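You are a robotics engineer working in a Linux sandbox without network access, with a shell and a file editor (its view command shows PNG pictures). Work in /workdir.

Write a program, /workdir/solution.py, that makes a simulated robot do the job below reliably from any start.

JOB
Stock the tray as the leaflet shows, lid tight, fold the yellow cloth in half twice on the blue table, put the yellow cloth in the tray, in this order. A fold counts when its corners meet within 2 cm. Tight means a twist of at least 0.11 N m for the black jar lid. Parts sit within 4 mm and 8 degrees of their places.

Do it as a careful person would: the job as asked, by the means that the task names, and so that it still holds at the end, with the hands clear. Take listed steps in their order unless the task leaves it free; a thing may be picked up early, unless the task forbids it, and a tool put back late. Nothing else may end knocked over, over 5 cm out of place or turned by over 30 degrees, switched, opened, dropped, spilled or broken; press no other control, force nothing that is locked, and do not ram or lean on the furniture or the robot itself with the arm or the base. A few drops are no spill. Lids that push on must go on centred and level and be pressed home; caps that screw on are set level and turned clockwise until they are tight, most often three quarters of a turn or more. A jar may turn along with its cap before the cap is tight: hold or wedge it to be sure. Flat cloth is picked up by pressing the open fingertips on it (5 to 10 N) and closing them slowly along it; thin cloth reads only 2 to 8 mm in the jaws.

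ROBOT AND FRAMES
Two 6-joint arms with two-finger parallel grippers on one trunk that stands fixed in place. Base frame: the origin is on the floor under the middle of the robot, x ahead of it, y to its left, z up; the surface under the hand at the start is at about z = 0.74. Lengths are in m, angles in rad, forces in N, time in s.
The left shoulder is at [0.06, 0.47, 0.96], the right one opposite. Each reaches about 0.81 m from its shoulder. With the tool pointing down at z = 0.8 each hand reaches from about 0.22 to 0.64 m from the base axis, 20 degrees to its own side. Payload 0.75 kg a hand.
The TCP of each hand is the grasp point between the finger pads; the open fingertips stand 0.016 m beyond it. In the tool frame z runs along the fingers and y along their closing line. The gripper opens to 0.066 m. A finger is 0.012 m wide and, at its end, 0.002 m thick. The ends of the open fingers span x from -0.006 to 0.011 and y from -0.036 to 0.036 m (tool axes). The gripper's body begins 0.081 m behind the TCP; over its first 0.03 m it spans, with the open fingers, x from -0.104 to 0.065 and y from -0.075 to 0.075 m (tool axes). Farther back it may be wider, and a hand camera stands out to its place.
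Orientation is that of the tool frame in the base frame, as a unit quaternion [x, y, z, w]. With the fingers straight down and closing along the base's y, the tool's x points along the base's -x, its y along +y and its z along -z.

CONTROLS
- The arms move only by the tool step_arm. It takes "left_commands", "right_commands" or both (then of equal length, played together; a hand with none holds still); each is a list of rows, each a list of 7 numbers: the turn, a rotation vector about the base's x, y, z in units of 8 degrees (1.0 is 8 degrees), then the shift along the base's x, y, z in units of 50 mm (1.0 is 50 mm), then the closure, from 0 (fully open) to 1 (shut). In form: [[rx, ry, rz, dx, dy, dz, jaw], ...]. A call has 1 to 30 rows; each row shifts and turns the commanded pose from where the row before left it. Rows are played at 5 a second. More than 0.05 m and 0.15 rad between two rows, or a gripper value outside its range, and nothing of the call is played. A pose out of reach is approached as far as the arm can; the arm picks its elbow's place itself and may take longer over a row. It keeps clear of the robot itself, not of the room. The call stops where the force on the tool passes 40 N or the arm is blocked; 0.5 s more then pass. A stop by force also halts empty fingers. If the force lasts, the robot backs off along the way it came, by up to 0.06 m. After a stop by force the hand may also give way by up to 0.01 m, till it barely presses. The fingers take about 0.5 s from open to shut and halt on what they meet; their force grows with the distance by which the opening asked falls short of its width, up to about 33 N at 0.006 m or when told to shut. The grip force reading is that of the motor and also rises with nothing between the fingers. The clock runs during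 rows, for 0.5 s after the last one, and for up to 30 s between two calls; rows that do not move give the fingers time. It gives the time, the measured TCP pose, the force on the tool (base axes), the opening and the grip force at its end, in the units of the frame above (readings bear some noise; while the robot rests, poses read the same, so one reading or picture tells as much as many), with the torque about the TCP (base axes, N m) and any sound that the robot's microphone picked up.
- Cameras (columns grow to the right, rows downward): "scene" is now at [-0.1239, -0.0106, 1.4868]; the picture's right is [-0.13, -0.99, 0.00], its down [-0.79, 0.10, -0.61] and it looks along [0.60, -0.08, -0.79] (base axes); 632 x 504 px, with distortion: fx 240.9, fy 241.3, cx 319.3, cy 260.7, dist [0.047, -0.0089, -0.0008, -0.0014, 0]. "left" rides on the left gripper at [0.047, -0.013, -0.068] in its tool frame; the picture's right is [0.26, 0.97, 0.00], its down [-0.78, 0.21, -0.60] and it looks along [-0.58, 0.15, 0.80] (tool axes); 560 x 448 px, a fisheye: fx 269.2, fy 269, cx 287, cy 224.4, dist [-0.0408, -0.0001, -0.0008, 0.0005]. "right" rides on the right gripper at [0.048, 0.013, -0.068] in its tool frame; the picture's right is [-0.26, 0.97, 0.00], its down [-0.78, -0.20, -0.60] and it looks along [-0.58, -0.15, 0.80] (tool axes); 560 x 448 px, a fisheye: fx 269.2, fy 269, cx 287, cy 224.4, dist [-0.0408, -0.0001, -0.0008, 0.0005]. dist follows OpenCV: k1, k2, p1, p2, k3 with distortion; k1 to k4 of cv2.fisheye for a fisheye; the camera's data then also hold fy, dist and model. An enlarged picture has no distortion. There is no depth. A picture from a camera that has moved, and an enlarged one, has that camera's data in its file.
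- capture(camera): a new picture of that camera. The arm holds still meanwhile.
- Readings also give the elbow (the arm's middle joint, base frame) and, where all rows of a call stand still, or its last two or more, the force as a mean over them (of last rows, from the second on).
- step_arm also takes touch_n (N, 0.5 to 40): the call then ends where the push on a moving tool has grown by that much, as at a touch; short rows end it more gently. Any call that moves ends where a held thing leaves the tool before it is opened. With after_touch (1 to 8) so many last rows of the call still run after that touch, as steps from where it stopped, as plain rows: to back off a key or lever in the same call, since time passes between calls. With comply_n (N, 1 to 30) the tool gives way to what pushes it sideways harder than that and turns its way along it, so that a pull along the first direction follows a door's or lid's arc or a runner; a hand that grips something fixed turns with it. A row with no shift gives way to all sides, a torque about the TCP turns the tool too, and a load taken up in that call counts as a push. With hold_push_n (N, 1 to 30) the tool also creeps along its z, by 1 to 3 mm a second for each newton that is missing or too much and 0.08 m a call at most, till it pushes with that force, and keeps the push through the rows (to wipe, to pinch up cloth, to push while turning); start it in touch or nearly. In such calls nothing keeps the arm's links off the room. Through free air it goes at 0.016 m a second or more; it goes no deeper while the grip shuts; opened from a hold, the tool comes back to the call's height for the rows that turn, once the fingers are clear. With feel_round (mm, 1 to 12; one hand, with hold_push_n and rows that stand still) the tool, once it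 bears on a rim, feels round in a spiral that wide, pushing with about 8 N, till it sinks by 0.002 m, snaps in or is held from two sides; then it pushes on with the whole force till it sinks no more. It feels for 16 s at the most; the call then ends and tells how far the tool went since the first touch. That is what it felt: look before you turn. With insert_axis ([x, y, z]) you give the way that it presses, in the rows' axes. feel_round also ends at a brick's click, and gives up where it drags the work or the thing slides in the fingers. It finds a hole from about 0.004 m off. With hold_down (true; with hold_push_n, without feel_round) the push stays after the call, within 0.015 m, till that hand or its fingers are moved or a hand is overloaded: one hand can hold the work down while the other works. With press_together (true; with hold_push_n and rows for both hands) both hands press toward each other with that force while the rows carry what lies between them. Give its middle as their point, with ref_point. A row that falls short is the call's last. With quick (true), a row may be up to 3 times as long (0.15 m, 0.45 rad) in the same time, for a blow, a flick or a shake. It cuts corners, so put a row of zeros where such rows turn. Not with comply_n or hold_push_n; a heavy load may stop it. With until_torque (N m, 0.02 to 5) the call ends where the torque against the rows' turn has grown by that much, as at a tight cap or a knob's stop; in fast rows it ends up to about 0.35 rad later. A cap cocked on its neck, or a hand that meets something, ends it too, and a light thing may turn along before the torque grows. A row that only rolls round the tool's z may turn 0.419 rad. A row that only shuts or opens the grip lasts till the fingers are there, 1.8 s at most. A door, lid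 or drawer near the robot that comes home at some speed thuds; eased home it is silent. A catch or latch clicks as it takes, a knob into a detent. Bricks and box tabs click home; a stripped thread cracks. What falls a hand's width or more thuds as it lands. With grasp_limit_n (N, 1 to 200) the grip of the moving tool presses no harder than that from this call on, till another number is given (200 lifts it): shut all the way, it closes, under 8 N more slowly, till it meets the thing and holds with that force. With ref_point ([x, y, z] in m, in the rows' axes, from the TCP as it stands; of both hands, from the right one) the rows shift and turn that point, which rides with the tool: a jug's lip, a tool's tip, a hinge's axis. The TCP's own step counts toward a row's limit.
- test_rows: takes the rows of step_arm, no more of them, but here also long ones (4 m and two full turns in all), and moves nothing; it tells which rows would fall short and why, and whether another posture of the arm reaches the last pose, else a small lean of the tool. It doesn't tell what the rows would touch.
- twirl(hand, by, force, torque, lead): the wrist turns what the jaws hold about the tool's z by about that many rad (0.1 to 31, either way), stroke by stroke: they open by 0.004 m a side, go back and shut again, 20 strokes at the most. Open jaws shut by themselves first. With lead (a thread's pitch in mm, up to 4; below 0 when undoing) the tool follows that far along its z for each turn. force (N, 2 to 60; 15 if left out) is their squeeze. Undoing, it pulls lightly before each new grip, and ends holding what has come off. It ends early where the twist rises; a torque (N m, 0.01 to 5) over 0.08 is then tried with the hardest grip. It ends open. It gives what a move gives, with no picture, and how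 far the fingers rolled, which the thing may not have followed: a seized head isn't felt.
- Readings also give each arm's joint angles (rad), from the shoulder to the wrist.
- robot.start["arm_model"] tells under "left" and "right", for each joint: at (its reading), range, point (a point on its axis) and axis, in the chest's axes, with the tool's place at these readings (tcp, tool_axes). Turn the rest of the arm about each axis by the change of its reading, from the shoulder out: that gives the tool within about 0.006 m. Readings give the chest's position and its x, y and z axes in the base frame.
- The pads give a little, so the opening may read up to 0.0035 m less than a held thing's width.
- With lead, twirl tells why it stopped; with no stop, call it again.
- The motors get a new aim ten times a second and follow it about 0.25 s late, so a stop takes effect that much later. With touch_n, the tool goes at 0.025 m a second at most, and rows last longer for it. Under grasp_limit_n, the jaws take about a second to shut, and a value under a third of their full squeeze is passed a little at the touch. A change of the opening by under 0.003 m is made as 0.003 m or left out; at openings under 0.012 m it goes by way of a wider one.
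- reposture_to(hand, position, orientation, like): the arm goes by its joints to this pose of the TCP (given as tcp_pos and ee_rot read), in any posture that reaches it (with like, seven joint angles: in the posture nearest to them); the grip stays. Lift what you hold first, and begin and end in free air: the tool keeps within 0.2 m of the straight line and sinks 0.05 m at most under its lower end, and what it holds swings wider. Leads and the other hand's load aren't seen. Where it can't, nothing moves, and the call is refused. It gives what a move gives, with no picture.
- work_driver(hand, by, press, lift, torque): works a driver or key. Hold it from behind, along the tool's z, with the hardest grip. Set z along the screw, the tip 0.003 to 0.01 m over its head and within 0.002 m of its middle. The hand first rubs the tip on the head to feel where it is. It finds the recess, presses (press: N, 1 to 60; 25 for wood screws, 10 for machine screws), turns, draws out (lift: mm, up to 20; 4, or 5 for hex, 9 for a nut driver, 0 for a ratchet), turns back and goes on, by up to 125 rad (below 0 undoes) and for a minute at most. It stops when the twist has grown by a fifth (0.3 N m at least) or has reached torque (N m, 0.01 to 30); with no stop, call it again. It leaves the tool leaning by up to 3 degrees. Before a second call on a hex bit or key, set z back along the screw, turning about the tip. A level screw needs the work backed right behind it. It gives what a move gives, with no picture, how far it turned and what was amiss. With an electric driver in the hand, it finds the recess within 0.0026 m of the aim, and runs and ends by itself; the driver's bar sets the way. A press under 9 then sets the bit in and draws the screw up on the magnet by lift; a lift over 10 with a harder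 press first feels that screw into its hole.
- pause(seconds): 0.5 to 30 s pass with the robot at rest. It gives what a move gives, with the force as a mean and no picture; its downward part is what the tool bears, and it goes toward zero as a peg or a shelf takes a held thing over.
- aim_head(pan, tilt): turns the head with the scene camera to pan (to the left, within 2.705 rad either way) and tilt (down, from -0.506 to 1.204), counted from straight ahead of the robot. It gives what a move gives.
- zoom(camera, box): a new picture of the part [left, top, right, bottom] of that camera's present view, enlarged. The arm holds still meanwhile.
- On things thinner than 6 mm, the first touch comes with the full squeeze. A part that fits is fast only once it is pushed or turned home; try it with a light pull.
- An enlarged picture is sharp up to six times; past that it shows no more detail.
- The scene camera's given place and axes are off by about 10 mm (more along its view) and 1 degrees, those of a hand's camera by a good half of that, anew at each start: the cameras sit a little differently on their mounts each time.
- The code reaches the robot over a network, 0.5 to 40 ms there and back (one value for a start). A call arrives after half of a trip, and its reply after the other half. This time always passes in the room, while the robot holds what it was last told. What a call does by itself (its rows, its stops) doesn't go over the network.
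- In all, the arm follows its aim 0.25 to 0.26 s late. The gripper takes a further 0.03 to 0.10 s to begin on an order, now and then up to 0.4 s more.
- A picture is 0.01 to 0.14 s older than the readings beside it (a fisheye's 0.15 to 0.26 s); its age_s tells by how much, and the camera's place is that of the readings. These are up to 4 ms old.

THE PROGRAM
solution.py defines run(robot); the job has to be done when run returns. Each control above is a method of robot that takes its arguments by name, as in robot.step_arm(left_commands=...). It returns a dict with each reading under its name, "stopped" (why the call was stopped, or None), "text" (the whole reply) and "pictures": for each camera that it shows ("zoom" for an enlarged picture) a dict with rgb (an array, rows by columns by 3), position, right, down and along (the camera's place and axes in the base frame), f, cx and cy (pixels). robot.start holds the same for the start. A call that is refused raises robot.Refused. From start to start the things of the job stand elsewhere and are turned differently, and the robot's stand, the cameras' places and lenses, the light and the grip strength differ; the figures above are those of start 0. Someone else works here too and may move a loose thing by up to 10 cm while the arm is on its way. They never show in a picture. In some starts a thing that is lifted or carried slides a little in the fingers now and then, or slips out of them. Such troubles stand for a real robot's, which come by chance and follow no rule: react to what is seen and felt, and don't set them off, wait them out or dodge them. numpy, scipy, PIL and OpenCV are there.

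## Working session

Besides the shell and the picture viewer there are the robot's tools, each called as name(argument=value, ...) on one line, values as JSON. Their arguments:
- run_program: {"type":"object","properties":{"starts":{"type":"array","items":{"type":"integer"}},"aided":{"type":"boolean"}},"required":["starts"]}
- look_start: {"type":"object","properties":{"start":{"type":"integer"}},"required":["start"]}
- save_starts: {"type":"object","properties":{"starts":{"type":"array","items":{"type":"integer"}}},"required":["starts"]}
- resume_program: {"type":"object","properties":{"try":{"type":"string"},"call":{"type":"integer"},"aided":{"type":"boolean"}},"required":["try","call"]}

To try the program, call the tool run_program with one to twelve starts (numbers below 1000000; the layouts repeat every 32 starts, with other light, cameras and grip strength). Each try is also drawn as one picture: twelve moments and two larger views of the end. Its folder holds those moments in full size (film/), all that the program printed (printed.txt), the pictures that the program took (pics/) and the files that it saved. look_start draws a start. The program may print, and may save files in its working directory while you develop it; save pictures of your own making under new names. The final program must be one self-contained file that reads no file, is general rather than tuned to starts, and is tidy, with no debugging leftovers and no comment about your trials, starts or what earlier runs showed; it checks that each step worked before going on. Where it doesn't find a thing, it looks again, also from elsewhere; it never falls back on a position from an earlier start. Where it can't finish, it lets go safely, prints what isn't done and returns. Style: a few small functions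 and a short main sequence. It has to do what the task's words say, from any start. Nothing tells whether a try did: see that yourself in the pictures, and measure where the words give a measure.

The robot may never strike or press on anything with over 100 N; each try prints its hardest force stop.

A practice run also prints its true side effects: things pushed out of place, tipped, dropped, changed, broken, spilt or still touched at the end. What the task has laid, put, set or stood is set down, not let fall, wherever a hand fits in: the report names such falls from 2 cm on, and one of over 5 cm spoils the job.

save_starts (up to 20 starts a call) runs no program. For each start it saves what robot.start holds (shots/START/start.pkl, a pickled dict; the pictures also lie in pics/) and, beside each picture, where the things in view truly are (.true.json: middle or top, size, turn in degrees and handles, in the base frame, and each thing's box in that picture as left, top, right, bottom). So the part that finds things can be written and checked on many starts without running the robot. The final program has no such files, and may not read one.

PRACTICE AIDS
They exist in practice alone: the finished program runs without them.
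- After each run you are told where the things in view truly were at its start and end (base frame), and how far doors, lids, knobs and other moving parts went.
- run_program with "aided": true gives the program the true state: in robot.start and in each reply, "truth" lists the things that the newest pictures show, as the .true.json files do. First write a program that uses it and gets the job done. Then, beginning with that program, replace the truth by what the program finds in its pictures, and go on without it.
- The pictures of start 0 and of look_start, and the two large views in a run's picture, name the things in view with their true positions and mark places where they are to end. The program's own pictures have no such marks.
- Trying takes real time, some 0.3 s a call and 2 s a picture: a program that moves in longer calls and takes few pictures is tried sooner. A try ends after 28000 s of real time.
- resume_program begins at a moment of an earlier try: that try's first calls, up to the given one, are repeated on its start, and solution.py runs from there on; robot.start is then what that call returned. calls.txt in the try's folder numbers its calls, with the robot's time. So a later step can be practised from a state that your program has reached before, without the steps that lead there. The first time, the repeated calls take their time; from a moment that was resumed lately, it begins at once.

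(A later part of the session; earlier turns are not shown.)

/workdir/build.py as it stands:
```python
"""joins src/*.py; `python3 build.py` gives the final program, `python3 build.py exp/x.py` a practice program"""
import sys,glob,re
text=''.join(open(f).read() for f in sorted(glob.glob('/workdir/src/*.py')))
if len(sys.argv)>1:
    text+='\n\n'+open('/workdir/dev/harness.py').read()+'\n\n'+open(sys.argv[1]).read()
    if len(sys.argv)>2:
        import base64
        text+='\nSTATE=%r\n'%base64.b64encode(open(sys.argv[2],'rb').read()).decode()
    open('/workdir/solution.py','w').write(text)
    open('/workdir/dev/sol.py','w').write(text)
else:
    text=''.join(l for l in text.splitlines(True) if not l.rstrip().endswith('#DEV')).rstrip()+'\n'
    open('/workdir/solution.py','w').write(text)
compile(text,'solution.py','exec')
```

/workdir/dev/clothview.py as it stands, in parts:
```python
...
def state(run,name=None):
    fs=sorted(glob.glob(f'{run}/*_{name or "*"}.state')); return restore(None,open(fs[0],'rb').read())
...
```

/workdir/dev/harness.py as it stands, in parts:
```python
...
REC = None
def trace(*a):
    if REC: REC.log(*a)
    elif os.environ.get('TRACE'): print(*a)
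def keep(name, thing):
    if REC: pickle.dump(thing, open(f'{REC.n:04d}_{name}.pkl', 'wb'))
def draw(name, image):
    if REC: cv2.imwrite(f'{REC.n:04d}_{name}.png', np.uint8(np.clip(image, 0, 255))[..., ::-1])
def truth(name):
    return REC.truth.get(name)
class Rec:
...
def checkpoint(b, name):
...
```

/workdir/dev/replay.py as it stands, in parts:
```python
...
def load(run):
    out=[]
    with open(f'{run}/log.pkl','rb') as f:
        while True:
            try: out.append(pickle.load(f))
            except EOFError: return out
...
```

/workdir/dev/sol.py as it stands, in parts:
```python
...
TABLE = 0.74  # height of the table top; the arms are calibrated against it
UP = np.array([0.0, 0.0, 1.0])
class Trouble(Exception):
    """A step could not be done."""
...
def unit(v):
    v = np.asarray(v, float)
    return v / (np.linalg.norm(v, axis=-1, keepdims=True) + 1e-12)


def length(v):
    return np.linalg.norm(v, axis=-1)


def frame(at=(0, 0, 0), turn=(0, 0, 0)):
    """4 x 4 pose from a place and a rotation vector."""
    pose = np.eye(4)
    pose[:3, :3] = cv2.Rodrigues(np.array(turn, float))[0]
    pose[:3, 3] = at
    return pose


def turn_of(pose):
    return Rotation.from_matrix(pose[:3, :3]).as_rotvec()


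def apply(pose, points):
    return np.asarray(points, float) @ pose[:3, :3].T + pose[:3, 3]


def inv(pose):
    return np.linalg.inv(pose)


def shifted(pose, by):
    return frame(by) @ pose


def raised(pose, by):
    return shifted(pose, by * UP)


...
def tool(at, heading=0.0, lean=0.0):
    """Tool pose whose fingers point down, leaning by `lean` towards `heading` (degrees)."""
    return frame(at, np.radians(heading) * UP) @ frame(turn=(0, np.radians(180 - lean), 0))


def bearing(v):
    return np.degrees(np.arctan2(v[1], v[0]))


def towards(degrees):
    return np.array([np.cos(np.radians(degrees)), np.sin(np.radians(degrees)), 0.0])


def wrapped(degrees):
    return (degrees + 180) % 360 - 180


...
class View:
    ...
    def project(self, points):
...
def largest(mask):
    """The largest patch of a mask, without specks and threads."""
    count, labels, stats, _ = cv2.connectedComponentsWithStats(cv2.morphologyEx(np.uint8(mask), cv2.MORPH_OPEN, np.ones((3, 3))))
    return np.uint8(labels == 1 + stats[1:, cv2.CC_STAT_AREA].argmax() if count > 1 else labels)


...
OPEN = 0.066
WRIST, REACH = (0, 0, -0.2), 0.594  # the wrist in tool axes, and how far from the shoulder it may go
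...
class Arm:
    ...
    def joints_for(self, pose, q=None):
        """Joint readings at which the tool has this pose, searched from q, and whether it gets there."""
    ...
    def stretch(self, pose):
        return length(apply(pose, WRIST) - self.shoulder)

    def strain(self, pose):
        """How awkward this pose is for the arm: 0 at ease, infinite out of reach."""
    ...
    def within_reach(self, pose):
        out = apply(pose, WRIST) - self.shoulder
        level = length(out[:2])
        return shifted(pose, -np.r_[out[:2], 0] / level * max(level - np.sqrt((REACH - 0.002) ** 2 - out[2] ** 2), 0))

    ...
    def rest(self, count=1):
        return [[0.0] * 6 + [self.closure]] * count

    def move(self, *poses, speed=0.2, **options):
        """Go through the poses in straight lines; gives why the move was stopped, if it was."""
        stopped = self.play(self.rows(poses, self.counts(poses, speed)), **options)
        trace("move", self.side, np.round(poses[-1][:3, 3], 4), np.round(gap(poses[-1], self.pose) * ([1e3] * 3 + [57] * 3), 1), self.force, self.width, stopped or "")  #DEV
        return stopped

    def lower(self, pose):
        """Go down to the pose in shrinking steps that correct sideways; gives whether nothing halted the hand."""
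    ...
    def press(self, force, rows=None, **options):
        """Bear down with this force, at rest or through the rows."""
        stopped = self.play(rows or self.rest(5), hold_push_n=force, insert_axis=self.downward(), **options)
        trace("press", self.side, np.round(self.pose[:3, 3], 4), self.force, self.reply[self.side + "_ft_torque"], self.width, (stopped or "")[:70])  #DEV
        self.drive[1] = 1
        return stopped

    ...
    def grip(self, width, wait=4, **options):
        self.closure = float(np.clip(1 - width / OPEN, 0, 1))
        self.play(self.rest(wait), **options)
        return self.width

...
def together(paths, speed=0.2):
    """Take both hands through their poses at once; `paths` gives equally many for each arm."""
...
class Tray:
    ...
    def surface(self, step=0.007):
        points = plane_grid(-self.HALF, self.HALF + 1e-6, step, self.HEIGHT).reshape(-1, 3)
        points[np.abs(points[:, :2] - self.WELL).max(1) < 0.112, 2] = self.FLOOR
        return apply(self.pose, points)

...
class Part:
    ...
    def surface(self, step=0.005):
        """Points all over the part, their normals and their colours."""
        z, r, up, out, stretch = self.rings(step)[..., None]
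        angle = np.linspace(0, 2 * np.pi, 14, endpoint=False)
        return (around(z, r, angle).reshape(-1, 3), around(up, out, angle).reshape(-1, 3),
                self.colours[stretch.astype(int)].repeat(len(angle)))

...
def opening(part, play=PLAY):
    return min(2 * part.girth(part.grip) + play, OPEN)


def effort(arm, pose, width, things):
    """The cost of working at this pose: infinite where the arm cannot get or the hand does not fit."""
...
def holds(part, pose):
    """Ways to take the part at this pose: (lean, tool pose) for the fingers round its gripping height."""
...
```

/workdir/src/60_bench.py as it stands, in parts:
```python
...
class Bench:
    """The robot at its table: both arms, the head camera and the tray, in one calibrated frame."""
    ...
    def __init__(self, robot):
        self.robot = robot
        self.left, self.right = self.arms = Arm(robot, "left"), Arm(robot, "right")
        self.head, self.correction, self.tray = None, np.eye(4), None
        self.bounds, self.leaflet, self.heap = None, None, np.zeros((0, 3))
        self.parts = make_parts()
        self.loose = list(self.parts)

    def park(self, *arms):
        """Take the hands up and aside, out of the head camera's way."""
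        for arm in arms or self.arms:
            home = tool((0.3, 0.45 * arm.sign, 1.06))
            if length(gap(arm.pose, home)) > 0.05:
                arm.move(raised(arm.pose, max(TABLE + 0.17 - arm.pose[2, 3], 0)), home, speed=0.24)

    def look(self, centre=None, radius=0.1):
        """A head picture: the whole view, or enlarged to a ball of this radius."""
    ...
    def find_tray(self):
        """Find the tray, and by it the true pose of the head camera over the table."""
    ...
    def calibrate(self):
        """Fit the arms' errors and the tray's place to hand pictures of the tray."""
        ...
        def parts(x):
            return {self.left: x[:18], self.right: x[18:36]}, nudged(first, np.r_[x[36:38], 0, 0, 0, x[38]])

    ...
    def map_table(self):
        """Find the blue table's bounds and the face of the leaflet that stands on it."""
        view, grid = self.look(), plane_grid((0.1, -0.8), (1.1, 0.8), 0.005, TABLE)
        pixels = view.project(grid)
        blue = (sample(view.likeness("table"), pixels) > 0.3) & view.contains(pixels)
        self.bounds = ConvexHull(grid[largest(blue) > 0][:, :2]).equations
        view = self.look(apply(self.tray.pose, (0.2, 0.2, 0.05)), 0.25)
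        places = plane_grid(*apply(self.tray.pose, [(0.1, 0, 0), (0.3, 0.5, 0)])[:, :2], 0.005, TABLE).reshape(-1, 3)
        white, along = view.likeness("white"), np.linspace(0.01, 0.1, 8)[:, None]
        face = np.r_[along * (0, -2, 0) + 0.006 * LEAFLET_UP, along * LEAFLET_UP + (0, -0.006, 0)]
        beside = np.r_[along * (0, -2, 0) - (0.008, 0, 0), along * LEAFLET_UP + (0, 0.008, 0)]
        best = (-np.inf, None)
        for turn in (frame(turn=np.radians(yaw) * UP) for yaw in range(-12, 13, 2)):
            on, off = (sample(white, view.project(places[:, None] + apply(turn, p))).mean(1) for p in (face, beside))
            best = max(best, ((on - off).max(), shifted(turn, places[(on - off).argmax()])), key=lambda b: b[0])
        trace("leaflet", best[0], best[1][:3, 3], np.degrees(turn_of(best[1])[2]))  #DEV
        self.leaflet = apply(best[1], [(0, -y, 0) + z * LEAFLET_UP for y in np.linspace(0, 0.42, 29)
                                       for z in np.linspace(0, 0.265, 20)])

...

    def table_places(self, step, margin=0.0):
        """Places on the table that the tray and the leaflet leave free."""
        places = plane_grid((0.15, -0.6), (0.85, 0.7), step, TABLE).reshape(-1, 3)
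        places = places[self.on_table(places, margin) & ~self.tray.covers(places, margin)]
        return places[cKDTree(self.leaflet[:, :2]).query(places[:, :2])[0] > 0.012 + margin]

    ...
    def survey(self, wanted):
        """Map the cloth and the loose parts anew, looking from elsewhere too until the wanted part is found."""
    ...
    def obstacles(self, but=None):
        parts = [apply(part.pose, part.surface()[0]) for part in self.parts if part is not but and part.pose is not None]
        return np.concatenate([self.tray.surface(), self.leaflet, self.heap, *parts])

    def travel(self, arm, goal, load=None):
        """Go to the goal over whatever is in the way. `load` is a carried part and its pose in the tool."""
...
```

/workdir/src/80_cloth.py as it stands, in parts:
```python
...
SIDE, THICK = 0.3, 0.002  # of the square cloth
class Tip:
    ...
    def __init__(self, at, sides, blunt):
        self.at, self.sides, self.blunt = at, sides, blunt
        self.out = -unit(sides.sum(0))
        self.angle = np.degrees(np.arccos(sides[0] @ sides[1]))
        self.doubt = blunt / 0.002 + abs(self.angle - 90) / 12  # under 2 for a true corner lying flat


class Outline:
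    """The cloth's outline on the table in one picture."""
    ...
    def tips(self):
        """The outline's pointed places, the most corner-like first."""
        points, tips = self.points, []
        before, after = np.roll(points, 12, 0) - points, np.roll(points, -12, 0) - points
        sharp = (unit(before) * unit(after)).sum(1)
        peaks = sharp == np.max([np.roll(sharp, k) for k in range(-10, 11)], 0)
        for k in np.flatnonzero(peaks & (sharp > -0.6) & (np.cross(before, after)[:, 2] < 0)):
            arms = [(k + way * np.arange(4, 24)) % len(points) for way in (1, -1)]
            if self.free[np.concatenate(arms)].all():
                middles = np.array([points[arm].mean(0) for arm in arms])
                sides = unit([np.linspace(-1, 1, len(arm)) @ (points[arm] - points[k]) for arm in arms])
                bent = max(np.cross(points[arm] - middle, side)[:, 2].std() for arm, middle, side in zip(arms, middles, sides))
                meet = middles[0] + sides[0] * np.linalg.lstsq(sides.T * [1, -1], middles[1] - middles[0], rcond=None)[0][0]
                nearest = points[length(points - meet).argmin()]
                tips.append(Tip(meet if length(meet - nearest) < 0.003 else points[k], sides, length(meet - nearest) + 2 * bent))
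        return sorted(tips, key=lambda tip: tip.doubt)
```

View /tmp/m.png

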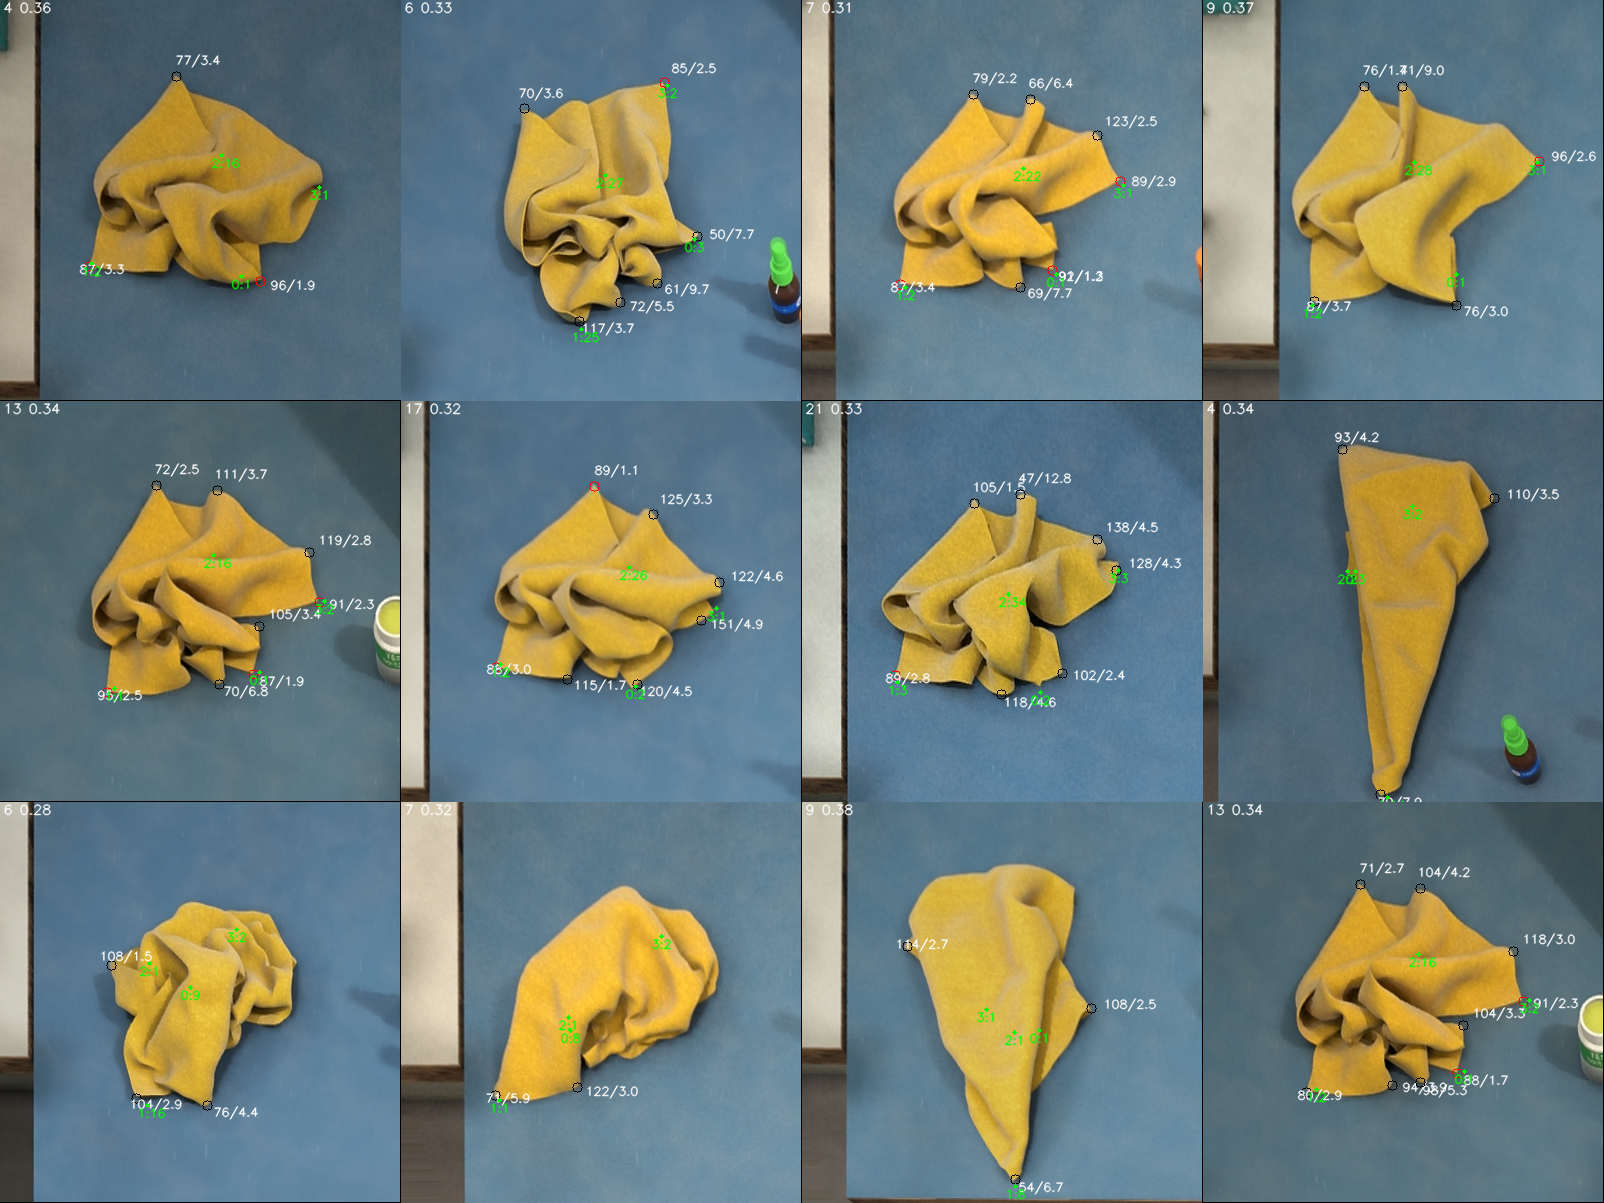

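```bash
cd /workdir && python3 - <<'E'
import json,glob,pickle,numpy as np
for s in range(32):
    f=glob.glob(f'shots/{s}/pics/*scene*.true.json') or glob.glob(f'shots/{s}/*scene*.true.json')
    t=json.load(open(f[0])); t=t if isinstance(t,list) else t.get('things',t)
    d={x['name']:x for x in t}
    if s==0: print(list(d)); print(d['yellow cloth']); print(d['wooden tray'])
    print(s,d['wooden tray'].get('centre'),d['wooden tray'].get('turn_deg',d['wooden tray'].get('turn')),[ (k,v.get('centre') or v.get('top')) for k,v in d.items() if 'table' in k or 'leaf' in k],end=' | ')
r=pickle.load(open('shots/0/start.pkl','rb')); print(r['arm_model']['left']['range'])
E
```

```text
['white tester jar', 'tester spray', 'orange roll-on', 'massage stick', 'black jar lid', 'yellow cloth', 'blue table', 'tray', 'wooden tray', 'red coupling']
{'name': 'yellow cloth', 'centre': [0.541, 0.269, 0.758], 'corners': [[0.48, 0.22, 0.764], [0.619, 0.146, 0.741], [0.648, 0.301, 0.744], [0.442, 0.336, 0.742]], 'top_z': 0.801, 'own_corners': [[0.503, 0.198, 0.741], [0.442, 0.336, 0.742], [0.588, 0.251, 0.767], [0.619, 0.146, 0.741]], 'lies_open': 0.29, 'box': [205, 233, 263, 278]}
{'name': 'wooden tray', 'centre': [0.45, -0.282, 0.755], 'size': [0.24, 0.308, 0.03], 'yaw': -90.0, 'tilt': 0, 'foot_top_z': [0.74, 0.77], 'box': [337, 226, 419, 298]}
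0 [0.45, -0.282, 0.755] None [('blue table', [0.546, 0.018, 0.74])] | 1 [0.45, -0.282, 0.755] None [('blue table', [0.546, 0.018, 0.74])] | 2 [0.45, -0.282, 0.755] None [('blue table', [0.546, 0.018, 0.74]), ('tray leaflet', [0.746, -0.186, 0.873])] | 3 [0.45, -0.282, 0.755] None [('blue table', [0.546, 0.018, 0.74]), ('tray leaflet', [0.739, -0.124, 0.873])] | 4 [0.45, -0.282, 0.755] None [('blue table', [0.546, 0.018, 0.74]), ('tray leaflet', [0.732, -0.202, 0.873])] | 5 [0.45, -0.182, 0.755] None [('blue table', [0.546, 0.118, 0.74])] | 6 [0.45, -0.282, 0.755] None [('blue table', [0.546, 0.018, 0.74])] | 7 [0.45, -0.282, 0.755] None [('tray leaflet', [0.741, -0.202, 0.873])] | 8 [0.5, -0.232, 0.755] None [('blue table', [0.596, 0.068, 0.74])] | 9 [0.45, -0.282, 0.755] None [('blue table', [0.546, 0.018, 0.74]), ('tray leaflet', [0.733, -0.19, 0.873])] | 10 [0.45, -0.282, 0.755] None [('blue table', [0.546, 0.018, 0.74]), ('tray leaflet', [0.73, -0.184, 0.873])] | 11 [0.45, -0.282, 0.755] None [('blue table', [0.546, 0.018, 0.74])] | 12 [0.45, -0.282, 0.755] None [('blue table', [0.546, 0.018, 0.74])] | 13 [0.45, -0.282, 0.755] None [('blue table', [0.546, 0.018, 0.74]), ('tray leaflet', [0.73, -0.172, 0.873])] | 14 [0.45, -0.282, 0.755] None [('blue table', [0.546, 0.018, 0.74])] | 15 [0.45, -0.282, 0.755] None [('blue table', [0.546, 0.018, 0.74]), ('tray leaflet', [0.744, -0.205, 0.873])] | 16 [0.45, -0.282, 0.755] None [('blue table', [0.546, 0.018, 0.74]), ('tray leaflet', [0.736, -0.192, 0.873])] | 17 [0.45, -0.282, 0.755] None [('blue table', [0.546, 0.018, 0.74])] | Traceback (most recent call last):
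  File "<stdin>", line 7, in <module>
KeyError: 'wooden tray'
```

View /workdir/start0/pics/000_scene.png

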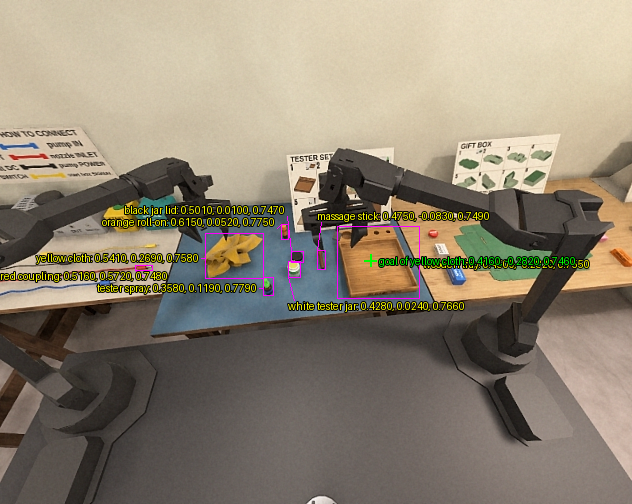

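```bash
cd /workdir && python3 - <<'E'
import re
p='src/60_bench.py'; s=open(p).read()
s=s.replace('''        self.bounds = ConvexHull(grid[largest(blue) > 0][:, :2]).equations
''','''        blue = grid[largest(blue) > 0]
        self.bounds = ConvexHull(blue[:, :2]).equations
        along = frame(turn=np.radians(wrapped(4 * cv2.minAreaRect(np.float32(blue[:, :2]))[2]) / 4) * UP)
        self.desk = along @ frame((np.percentile(apply(inv(along), blue)[:, 0], 0.5), 0, TABLE))
        trace("desk", self.desk[:3, 3], np.degrees(turn_of(self.desk)[2]))  #DEV
''')
s=s.replace('''self.bounds, self.leaflet, self.heap = None, None, np.zeros((0, 3))''','''self.bounds, self.desk, self.leaflet, self.heap = None, None, None, np.zeros((0, 3))''')
s=s.replace('''    def table_places(self''','''    def spot(self, x, y, z=0.0):
        """The place x behind the table's near edge, y to the left of the tray and z over the table."""
        return apply(self.desk, (x, y + apply(inv(self.desk), self.tray.surface(0.02))[:, 1].max(), z))

    def table_places(self''')
open(p,'w').write(s)
p='src/80_cloth.py'; s=open(p).read()
s=s.replace("self.doubt = blunt / 0.002 + abs(self.angle - 90) / 12  # under 2 for a true corner lying flat","self.doubt = max(blunt - 0.003, 0) / 0.002 + abs(self.angle - 90) / 10  # under 2 for a true corner lying flat")
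s=s.replace("(sharp > -0.6)","(sharp > -0.7)")
open(p,'w').write(s)
E
cat > src/85_handling.py <<'E'
# ---------------------------------------------------------------- handling the cloth

TIPS = (0.002, 0, 0.016)  # the fingertips in tool axes
SPAN, BITE = 0.04, 0.032  # how wide the fingers open to pinch, and how far onto the cloth the inner one is set


def fingertips(arm):
    return apply(arm.pose, TIPS)


def reaching(arm, point, turn):
    """Tool pose with this turn and the fingertips at the point, tilted outward as far as the reach needs."""
    axis = unit(np.cross(point - arm.shoulder, UP))
    poses = [frame(point, np.radians(tilt) * axis) @ frame(turn=turn) @ frame(np.negative(TIPS)) for tilt in range(0, 75, 3)]
    return next((pose for pose in poses if arm.stretch(pose) < REACH - 0.018), poses[-1])


def upright(arm, turn=0.0):
    """The hand's turn when it is set straight down by the shortest way, and then turned by some degrees."""
    pose = arm.pose
    axis = np.cross(pose[:3, 2], -UP)
    return turn_of(frame(turn=np.radians(turn) * UP) @ frame(turn=unit(axis) * np.arccos(-pose[2, 2])) @ pose)


def pinch_pose(bench, arm, at, out):
    """Cost and tool pose of the best way to close the fingers along `out` over the cloth's rim at a point."""
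    things, point = bench.obstacles(), (at - (BITE - SPAN / 2) * out) * [1, 1, 0] + TABLE * UP
    best = (np.inf, None)
    for lean in (0, 10, 20, -10, -20, 28, 36):
        for skew in (0, -12, 12, -24, 24):
            for side in (90, -90) if abs(lean) / 12 + abs(skew) / 12 < best[0] else ():
                pose = tool(point, bearing(out) + side + skew, lean) @ frame(np.negative(TIPS))
                roll = abs(wrapped(bearing(out) + side + skew - bearing(point - arm.shoulder))) / 90
                best = min(best, (effort(arm, pose, SPAN, things) + abs(lean) / 12 + abs(skew) / 12 + roll, pose),
                           key=lambda b: b[0])
    return best


def hover(bench, arm, at, out):
    """Bring the open hand over a place of the cloth's rim; gives the outline that its camera sees there."""
    pose = pinch_pose(bench, arm, at, out)[1]
    if pose is None:
        raise Trouble("a hand cannot get at the cloth")
    arm.closure = 1 - SPAN / OPEN
    bench.travel(arm, arm.within_reach(raised(pose, 0.09)))
    view = arm.look()
    keep("hover", (view.pose, view.hand, at))  #DEV
    return Outline(bench, view, at, 0.1)


def pinch(bench, arm, at, out):
    """Pinch the cloth up at a place of its rim; gives whether it is between the fingers."""
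    pose = pinch_pose(bench, arm, at, out)[1]
    arm.move(raised(pose, 0.03))
    arm.lower(raised(pose, 0.005))
    arm.press(7)
    closing = [[0.0] * 6 + [float(c)] for c in np.linspace(arm.closure, 1, 8)[1:]]
    arm.closure = 1.0
    arm.press(7, closing + arm.rest(3))
    arm.move(raised(pose, 0.02), speed=0.1)
    trace("pinch", arm.side, at, round(bearing(out)), np.round(pose[:3, 2], 2), "width", arm.width, "tips", fingertips(arm), "truth", cloth_truth(arm))  #DEV
    return holding(arm)


def holding(arm):
    return arm.closure == 1 and arm.width > 0.0005


def release(*arms):
    for arm in arms:
        arm.grip(0.03)
    together({arm: [arm.within_reach(raised(arm.pose, up)) for up in (0.04, 0.1)] for arm in arms}, 0.12)


def pinch_tip(bench, arm, tip, along=None):
    """Pinch a tip of the outline, or its side at some offset from it, if the hand's camera finds it flat."""
    at, out = (tip.at, tip.out) if along is None else beside(tip, along)
    seen = [other for other in hover(bench, arm, at, out).tips() if length(other.at - tip.at) < 0.014]
    trace("tip", tip.at, round(tip.angle), round(tip.doubt, 1), [(np.round((t.at - tip.at) * 1000), round(t.angle), round(t.doubt, 1)) for t in seen])  #DEV
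    if not seen:
        return False
    return pinch(bench, arm, *((seen[0].at, seen[0].out) if along is None else (at + seen[0].at - tip.at, out)))


def beside(tip, along):
    """The place at an offset along one of a tip's sides, and the way out of the cloth there."""
    out = unit(np.cross(along, UP))
    return tip.at + along, out * np.sign(out @ tip.out)


def see_cloth(bench):
    return Outline(bench, bench.look(bench.spot(0.2, 0.3), 0.33))


def shake_out(bench):
    """Let the cloth hang from the left hand, and draw it out on the table towards the left."""
    arm = bench.left
    lying = see_cloth(bench).centre - fingertips(arm)
    closing = arm.pose[:3, 1] * np.sign(arm.pose[:3, 1] @ lying)
    turn = min((upright(arm, wrapped(way - bearing(closing))) for way in (-90, 90)),
               key=lambda turn: arm.strain(reaching(arm, bench.spot(0.1, 0.5, 0.02), turn)))
    top = fingertips(arm) + 0.25 * UP + 0.5 * lying * [1, 1, 0]
    arm.move(reaching(arm, top, upright(arm)))
    way = [(0.25, 0.45), (0.08, 0.45), (0.1, 0.42), (0.2, 0.37), (0.38, 0.22), (0.56, 0.025)]
    arm.move(*[reaching(arm, bench.spot(0.11, y, z), turn) for y, z in way], speed=0.15)


def lay_out(bench, apart, depth, middle):
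    """Stretch the cloth between the hands, let it hang, and draw it over the table's near edge."""
    left, right = bench.arms
    ends = {arm: fingertips(arm) for arm in bench.arms}
    chord = bearing(ends[left] - ends[right]) - bearing(bench.desk[:3, 1])
    turns = {arm: upright(arm, np.clip(wrapped(-chord), -60, 60)) for arm in bench.arms}
    lift = {arm: [reaching(arm, ends[arm] + 0.15 * UP, upright(arm))] for arm in bench.arms}
    way = [(0.06, depth + 0.05), (-0.03, depth + 0.03), (-0.03, depth - 0.04), (0.3 * depth, 0.7 * depth),
           (depth - 0.01, 0.03), (depth + 0.025, 0.012)]
    together({arm: lift[arm] + [reaching(arm, bench.spot(x, middle + arm.sign * apart / 2, z), turns[arm]) for x, z in way[:2]]
              for arm in bench.arms})
    snap(bench, "hang")  #DEV
    together({arm: [reaching(arm, bench.spot(x, middle + arm.sign * apart / 2, z), turns[arm]) for x, z in way[2:]]
              for arm in bench.arms}, 0.12)


def second_grip(bench):
    """With a corner in the left hand, get a neighbouring one into the right; gives whether that worked."""
    left, right = bench.arms
    for _ in range(4):
        outline, anchor = see_cloth(bench), fingertips(left) * [1, 1, 0] + TABLE * UP
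        snap(bench, "anchor", outline)  #DEV
        tips = [(length(tip.at - anchor), tip) for tip in outline.tips()]
        corners = [tip for far, tip in tips if 0.23 < far < 0.31 and tip.doubt < 2]
        tails = [tip for far, tip in tips if far > 0.35 and tip.doubt < 4]
        trace("tips", [(round(far, 3), round(tip.angle), round(tip.doubt, 1)) for far, tip in tips])  #DEV
        if not corners + tails or not holding(left):
            return False
        tip, along = (corners + tails)[0], None
        if not corners:
            along = min(0.08 * tip.sides, key=lambda along: pinch_pose(bench, right, *beside(tip, along))[0])
        left.move(shifted(left.pose, 0.03 * unit(tip.at - anchor)), speed=0.1)
        if pinch_tip(bench, right, tip, along):
            if corners:
                return True
            at, out = beside(tip, along)
            lay_out(bench, length(at - BITE * out - anchor), 0.24, 0.22)
        release(right)
        bench.park(right)
    return False


def spread(bench):
    """Spread the cloth out flat beside the tray."""
    left, right = bench.arms
    for _ in range(3):
        bench.park()
        outline = see_cloth(bench)
        snap(bench, "spread", outline)  #DEV
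        if outline.area > 0.96 * SIDE ** 2:
            return outline
        tips = sorted(outline.tips(), key=lambda tip: tip.doubt + pinch_pose(bench, left, tip.at, tip.out)[0] / 2)
        if any(pinch_tip(bench, left, tip) for tip in tips[:4]):
            shake_out(bench)
            if second_grip(bench):
                lay_out(bench, SIDE - np.sqrt(2) * BITE, SIDE - 0.02, 0.19)
        release(left, right)
    raise Trouble("the cloth could not be spread out")


E
cat >> dev/harness.py <<'E'
def cloth_truth(arm=None):
    t=truth('yellow cloth')
    if not t: return None
    return np.array(t['own_corners']).round(3).tolist(), t['lies_open']
def snap(b,name,outline=None):
    if not REC: return
    v=b.look(b.spot(0.18,0.28,0.08 if name=='hang' else 0),0.33); t=truth('yellow cloth')
    trace('snap',name,cloth_truth(),[(a.side,fingertips(a).round(3),a.width) for a in b.arms],outline and round(outline.area/0.09,3))
    img=np.uint8(v.rgb).copy(); px=lambda p:tuple(int(round(u)) for u in v.project(p))
    if outline:
        for p in outline.points[::4]: cv2.circle(img,px(p),0,(255,0,255),-1)
        for tip in outline.tips():
            cv2.circle(img,px(tip.at),4,(255,0,0) if tip.doubt<2 else (0,0,0),1); cv2.putText(img,f'{tip.angle:.0f}/{tip.doubt:.1f}',px(tip.at+tip.out*0.015),0,0.4,(255,255,255),1,cv2.LINE_AA)
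    for k,c in enumerate(t['own_corners'] if t else []):
        cv2.circle(img,px(c),2,(0,255,0),-1); cv2.putText(img,f'{k}',px(np.add(c,(-0.02,0.0,0))),0,0.45,(0,255,0),1,cv2.LINE_AA)
    cv2.putText(img,f'{REC.n} {name} {t and t["lies_open"]}',(3,16),0,0.6,(255,255,255),2,cv2.LINE_AA)
    draw('snap',img)
def clear_table(b):
    b.survey(b.parts[0]); b.heap=b.heap
    for part in sorted([p for p in b.parts if p.pose is not None],key=lambda p:-p.height*(p.pose[2,2]>0.5)):
        things=b.obstacles(part)
        c,arm,hand=min(((effort(a,h,opening(part),things)+abs(l)/15,a,h) for a in b.arms for l,h in holds(part,part.pose)[::2]),key=lambda c:c[0])
        if c==np.inf: continue
        other=b.left if arm is b.right else b.right; b.park(other)
        arm.closure=1-opening(part,0.025)/OPEN
        b.travel(arm,arm.within_reach(raised(hand,0.07))); arm.move(raised(hand,0.02),hand); arm.grip(0,3)
        arm.move(arm.within_reach(raised(hand,0.12)),tool((b.desk[0,3]-0.045,0.15*arm.sign,0.87),bearing(-hand[:3,0])),speed=0.24); arm.grip(OPEN,2)
        part.pose=None
    b.loose=[]; b.heap=np.zeros((0,3))
E
cat > exp/cloth2.py <<'E'
def run(robot):
    robot=Rec(robot); b=Bench(robot)
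    b.park(); b.find_tray(); b.calibrate(); b.map_table(); clear_table(b); b.park()
    checkpoint(b,'clear')
    try: spread(b)
    except Trouble as e: print(e)
    checkpoint(b,'spread')
E
python3 build.py exp/cloth2.py && cat > dev/t.py <<'E'
from clothview import *
import time
run='runs/013_start4'; b=state(run); b.desk=frame((0.25,0,TABLE)); b.heap=np.zeros((0,3))
for p in b.parts: p.pose=None
t=time.time(); print(pinch_pose(b,b.left,np.array([0.5,0.42,0.742]),towards(135)),time.time()-t)
t=time.time(); print(pinch_pose(b,b.right,np.array([0.38,0.06,0.742]),towards(-45)),time.time()-t)
for h in (0,180):
  for y,z in [(0.25, 0.45), (0.08, 0.45), (0.1, 0.42), (0.2, 0.37), (0.38, 0.22), (0.56, 0.025)]:
    p=reaching(b.left,b.spot(0.11,y,z),turn_of(tool((0,0,0),h))); print(h,p[:3,3],p[:3,2],b.left.strain(p),b.left.joints_for(p)[0])
E
python3 dev/t.py
```

```text
(np.float64(1.239950519853001), array([[-0.7071, -0.7071,  0.    ,  0.5099],
       [-0.7071,  0.7071,  0.    ,  0.4129],
       [-0.    ,  0.    , -1.    ,  0.756 ],
       [ 0.    ,  0.    ,  0.    ,  1.    ]])) 0.02188563346862793
(np.float64(2.4477975975743687), array([[-0.6645, -0.7071,  0.2418,  0.369 ],
       [-0.6645,  0.7071,  0.2418,  0.0659],
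       [-0.342 ,  0.    , -0.9397,  0.7557],
       [ 0.    ,  0.    ,  0.    ,  1.    ]])) 0.01973438262939453
0 [0.3574 0.0918 1.2048] [ 0.2795 -0.3578 -0.891 ] 0.7859742998168033 [ 0.9043  0.2434  0.8136 -0.0067  1.6013  0.9408]
0 [ 0.3554 -0.0718  1.1995] [ 0.3994 -0.7375 -0.5446] 0.6667569332657886 [ 1.0714  0.3744  0.8842 -0.0057  0.8761  1.1067]
0 [ 0.356  -0.0534  1.1714] [ 0.364  -0.6479 -0.6691] 0.677518481262965 [ 1.0558  0.3851  0.8785 -0.0062  1.0281  1.0915]
0 [0.3587 0.0407 1.1253] [ 0.2038 -0.2948 -0.9336] 0.7230634847526564 [ 0.9629  0.3883  0.8497 -0.0071  1.5249  0.9992]
0 [0.362 0.216 0.976] [ 0.  0. -1.] 0.0866169068940229 [ 0.6994  0.1511  1.6561 -0.0072  1.3224  0.7357]
0 [0.362 0.396 0.781] [ 0.  0. -1.] 0.057622278943330184 [ 0.24    0.2921  2.2531 -0.0055  0.5848  0.2746]
180 [0.3536 0.0916 1.2037] [ 0.2795 -0.3578 -0.891 ] 1.3562883228035238 [ 0.9129  0.2291  0.8394 -0.0119  1.5888 -2.1932]
180 [ 0.3518 -0.0726  1.1979] [ 0.3994 -0.7375 -0.5446] 1.081007216957169 [ 1.0797  0.3666  0.9024 -0.0166  0.865  -2.0235]
180 [ 0.3523 -0.0539  1.17  ] [ 0.364  -0.6479 -0.6691] 1.1047463324013824 [ 1.064   0.3761  0.8981 -0.015   1.0168 -2.0401]
180 [0.3548 0.0406 1.1245] [ 0.2038 -0.2948 -0.9336] 1.2382193632315448 [ 0.9706  0.3757  0.8728 -0.0112  1.5136 -2.1349]
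180 [0.358 0.216 0.976] [-0.  0. -1.] 0.9205571199233576 [ 0.7064  0.1408  1.67   -0.0083  1.3176 -2.3986]
180 [0.358 0.396 0.781] [-0.  0. -1.] 1.3834034562167166 [ 0.2433  0.2835  2.2689 -0.0062  0.5761 -2.8631]
```

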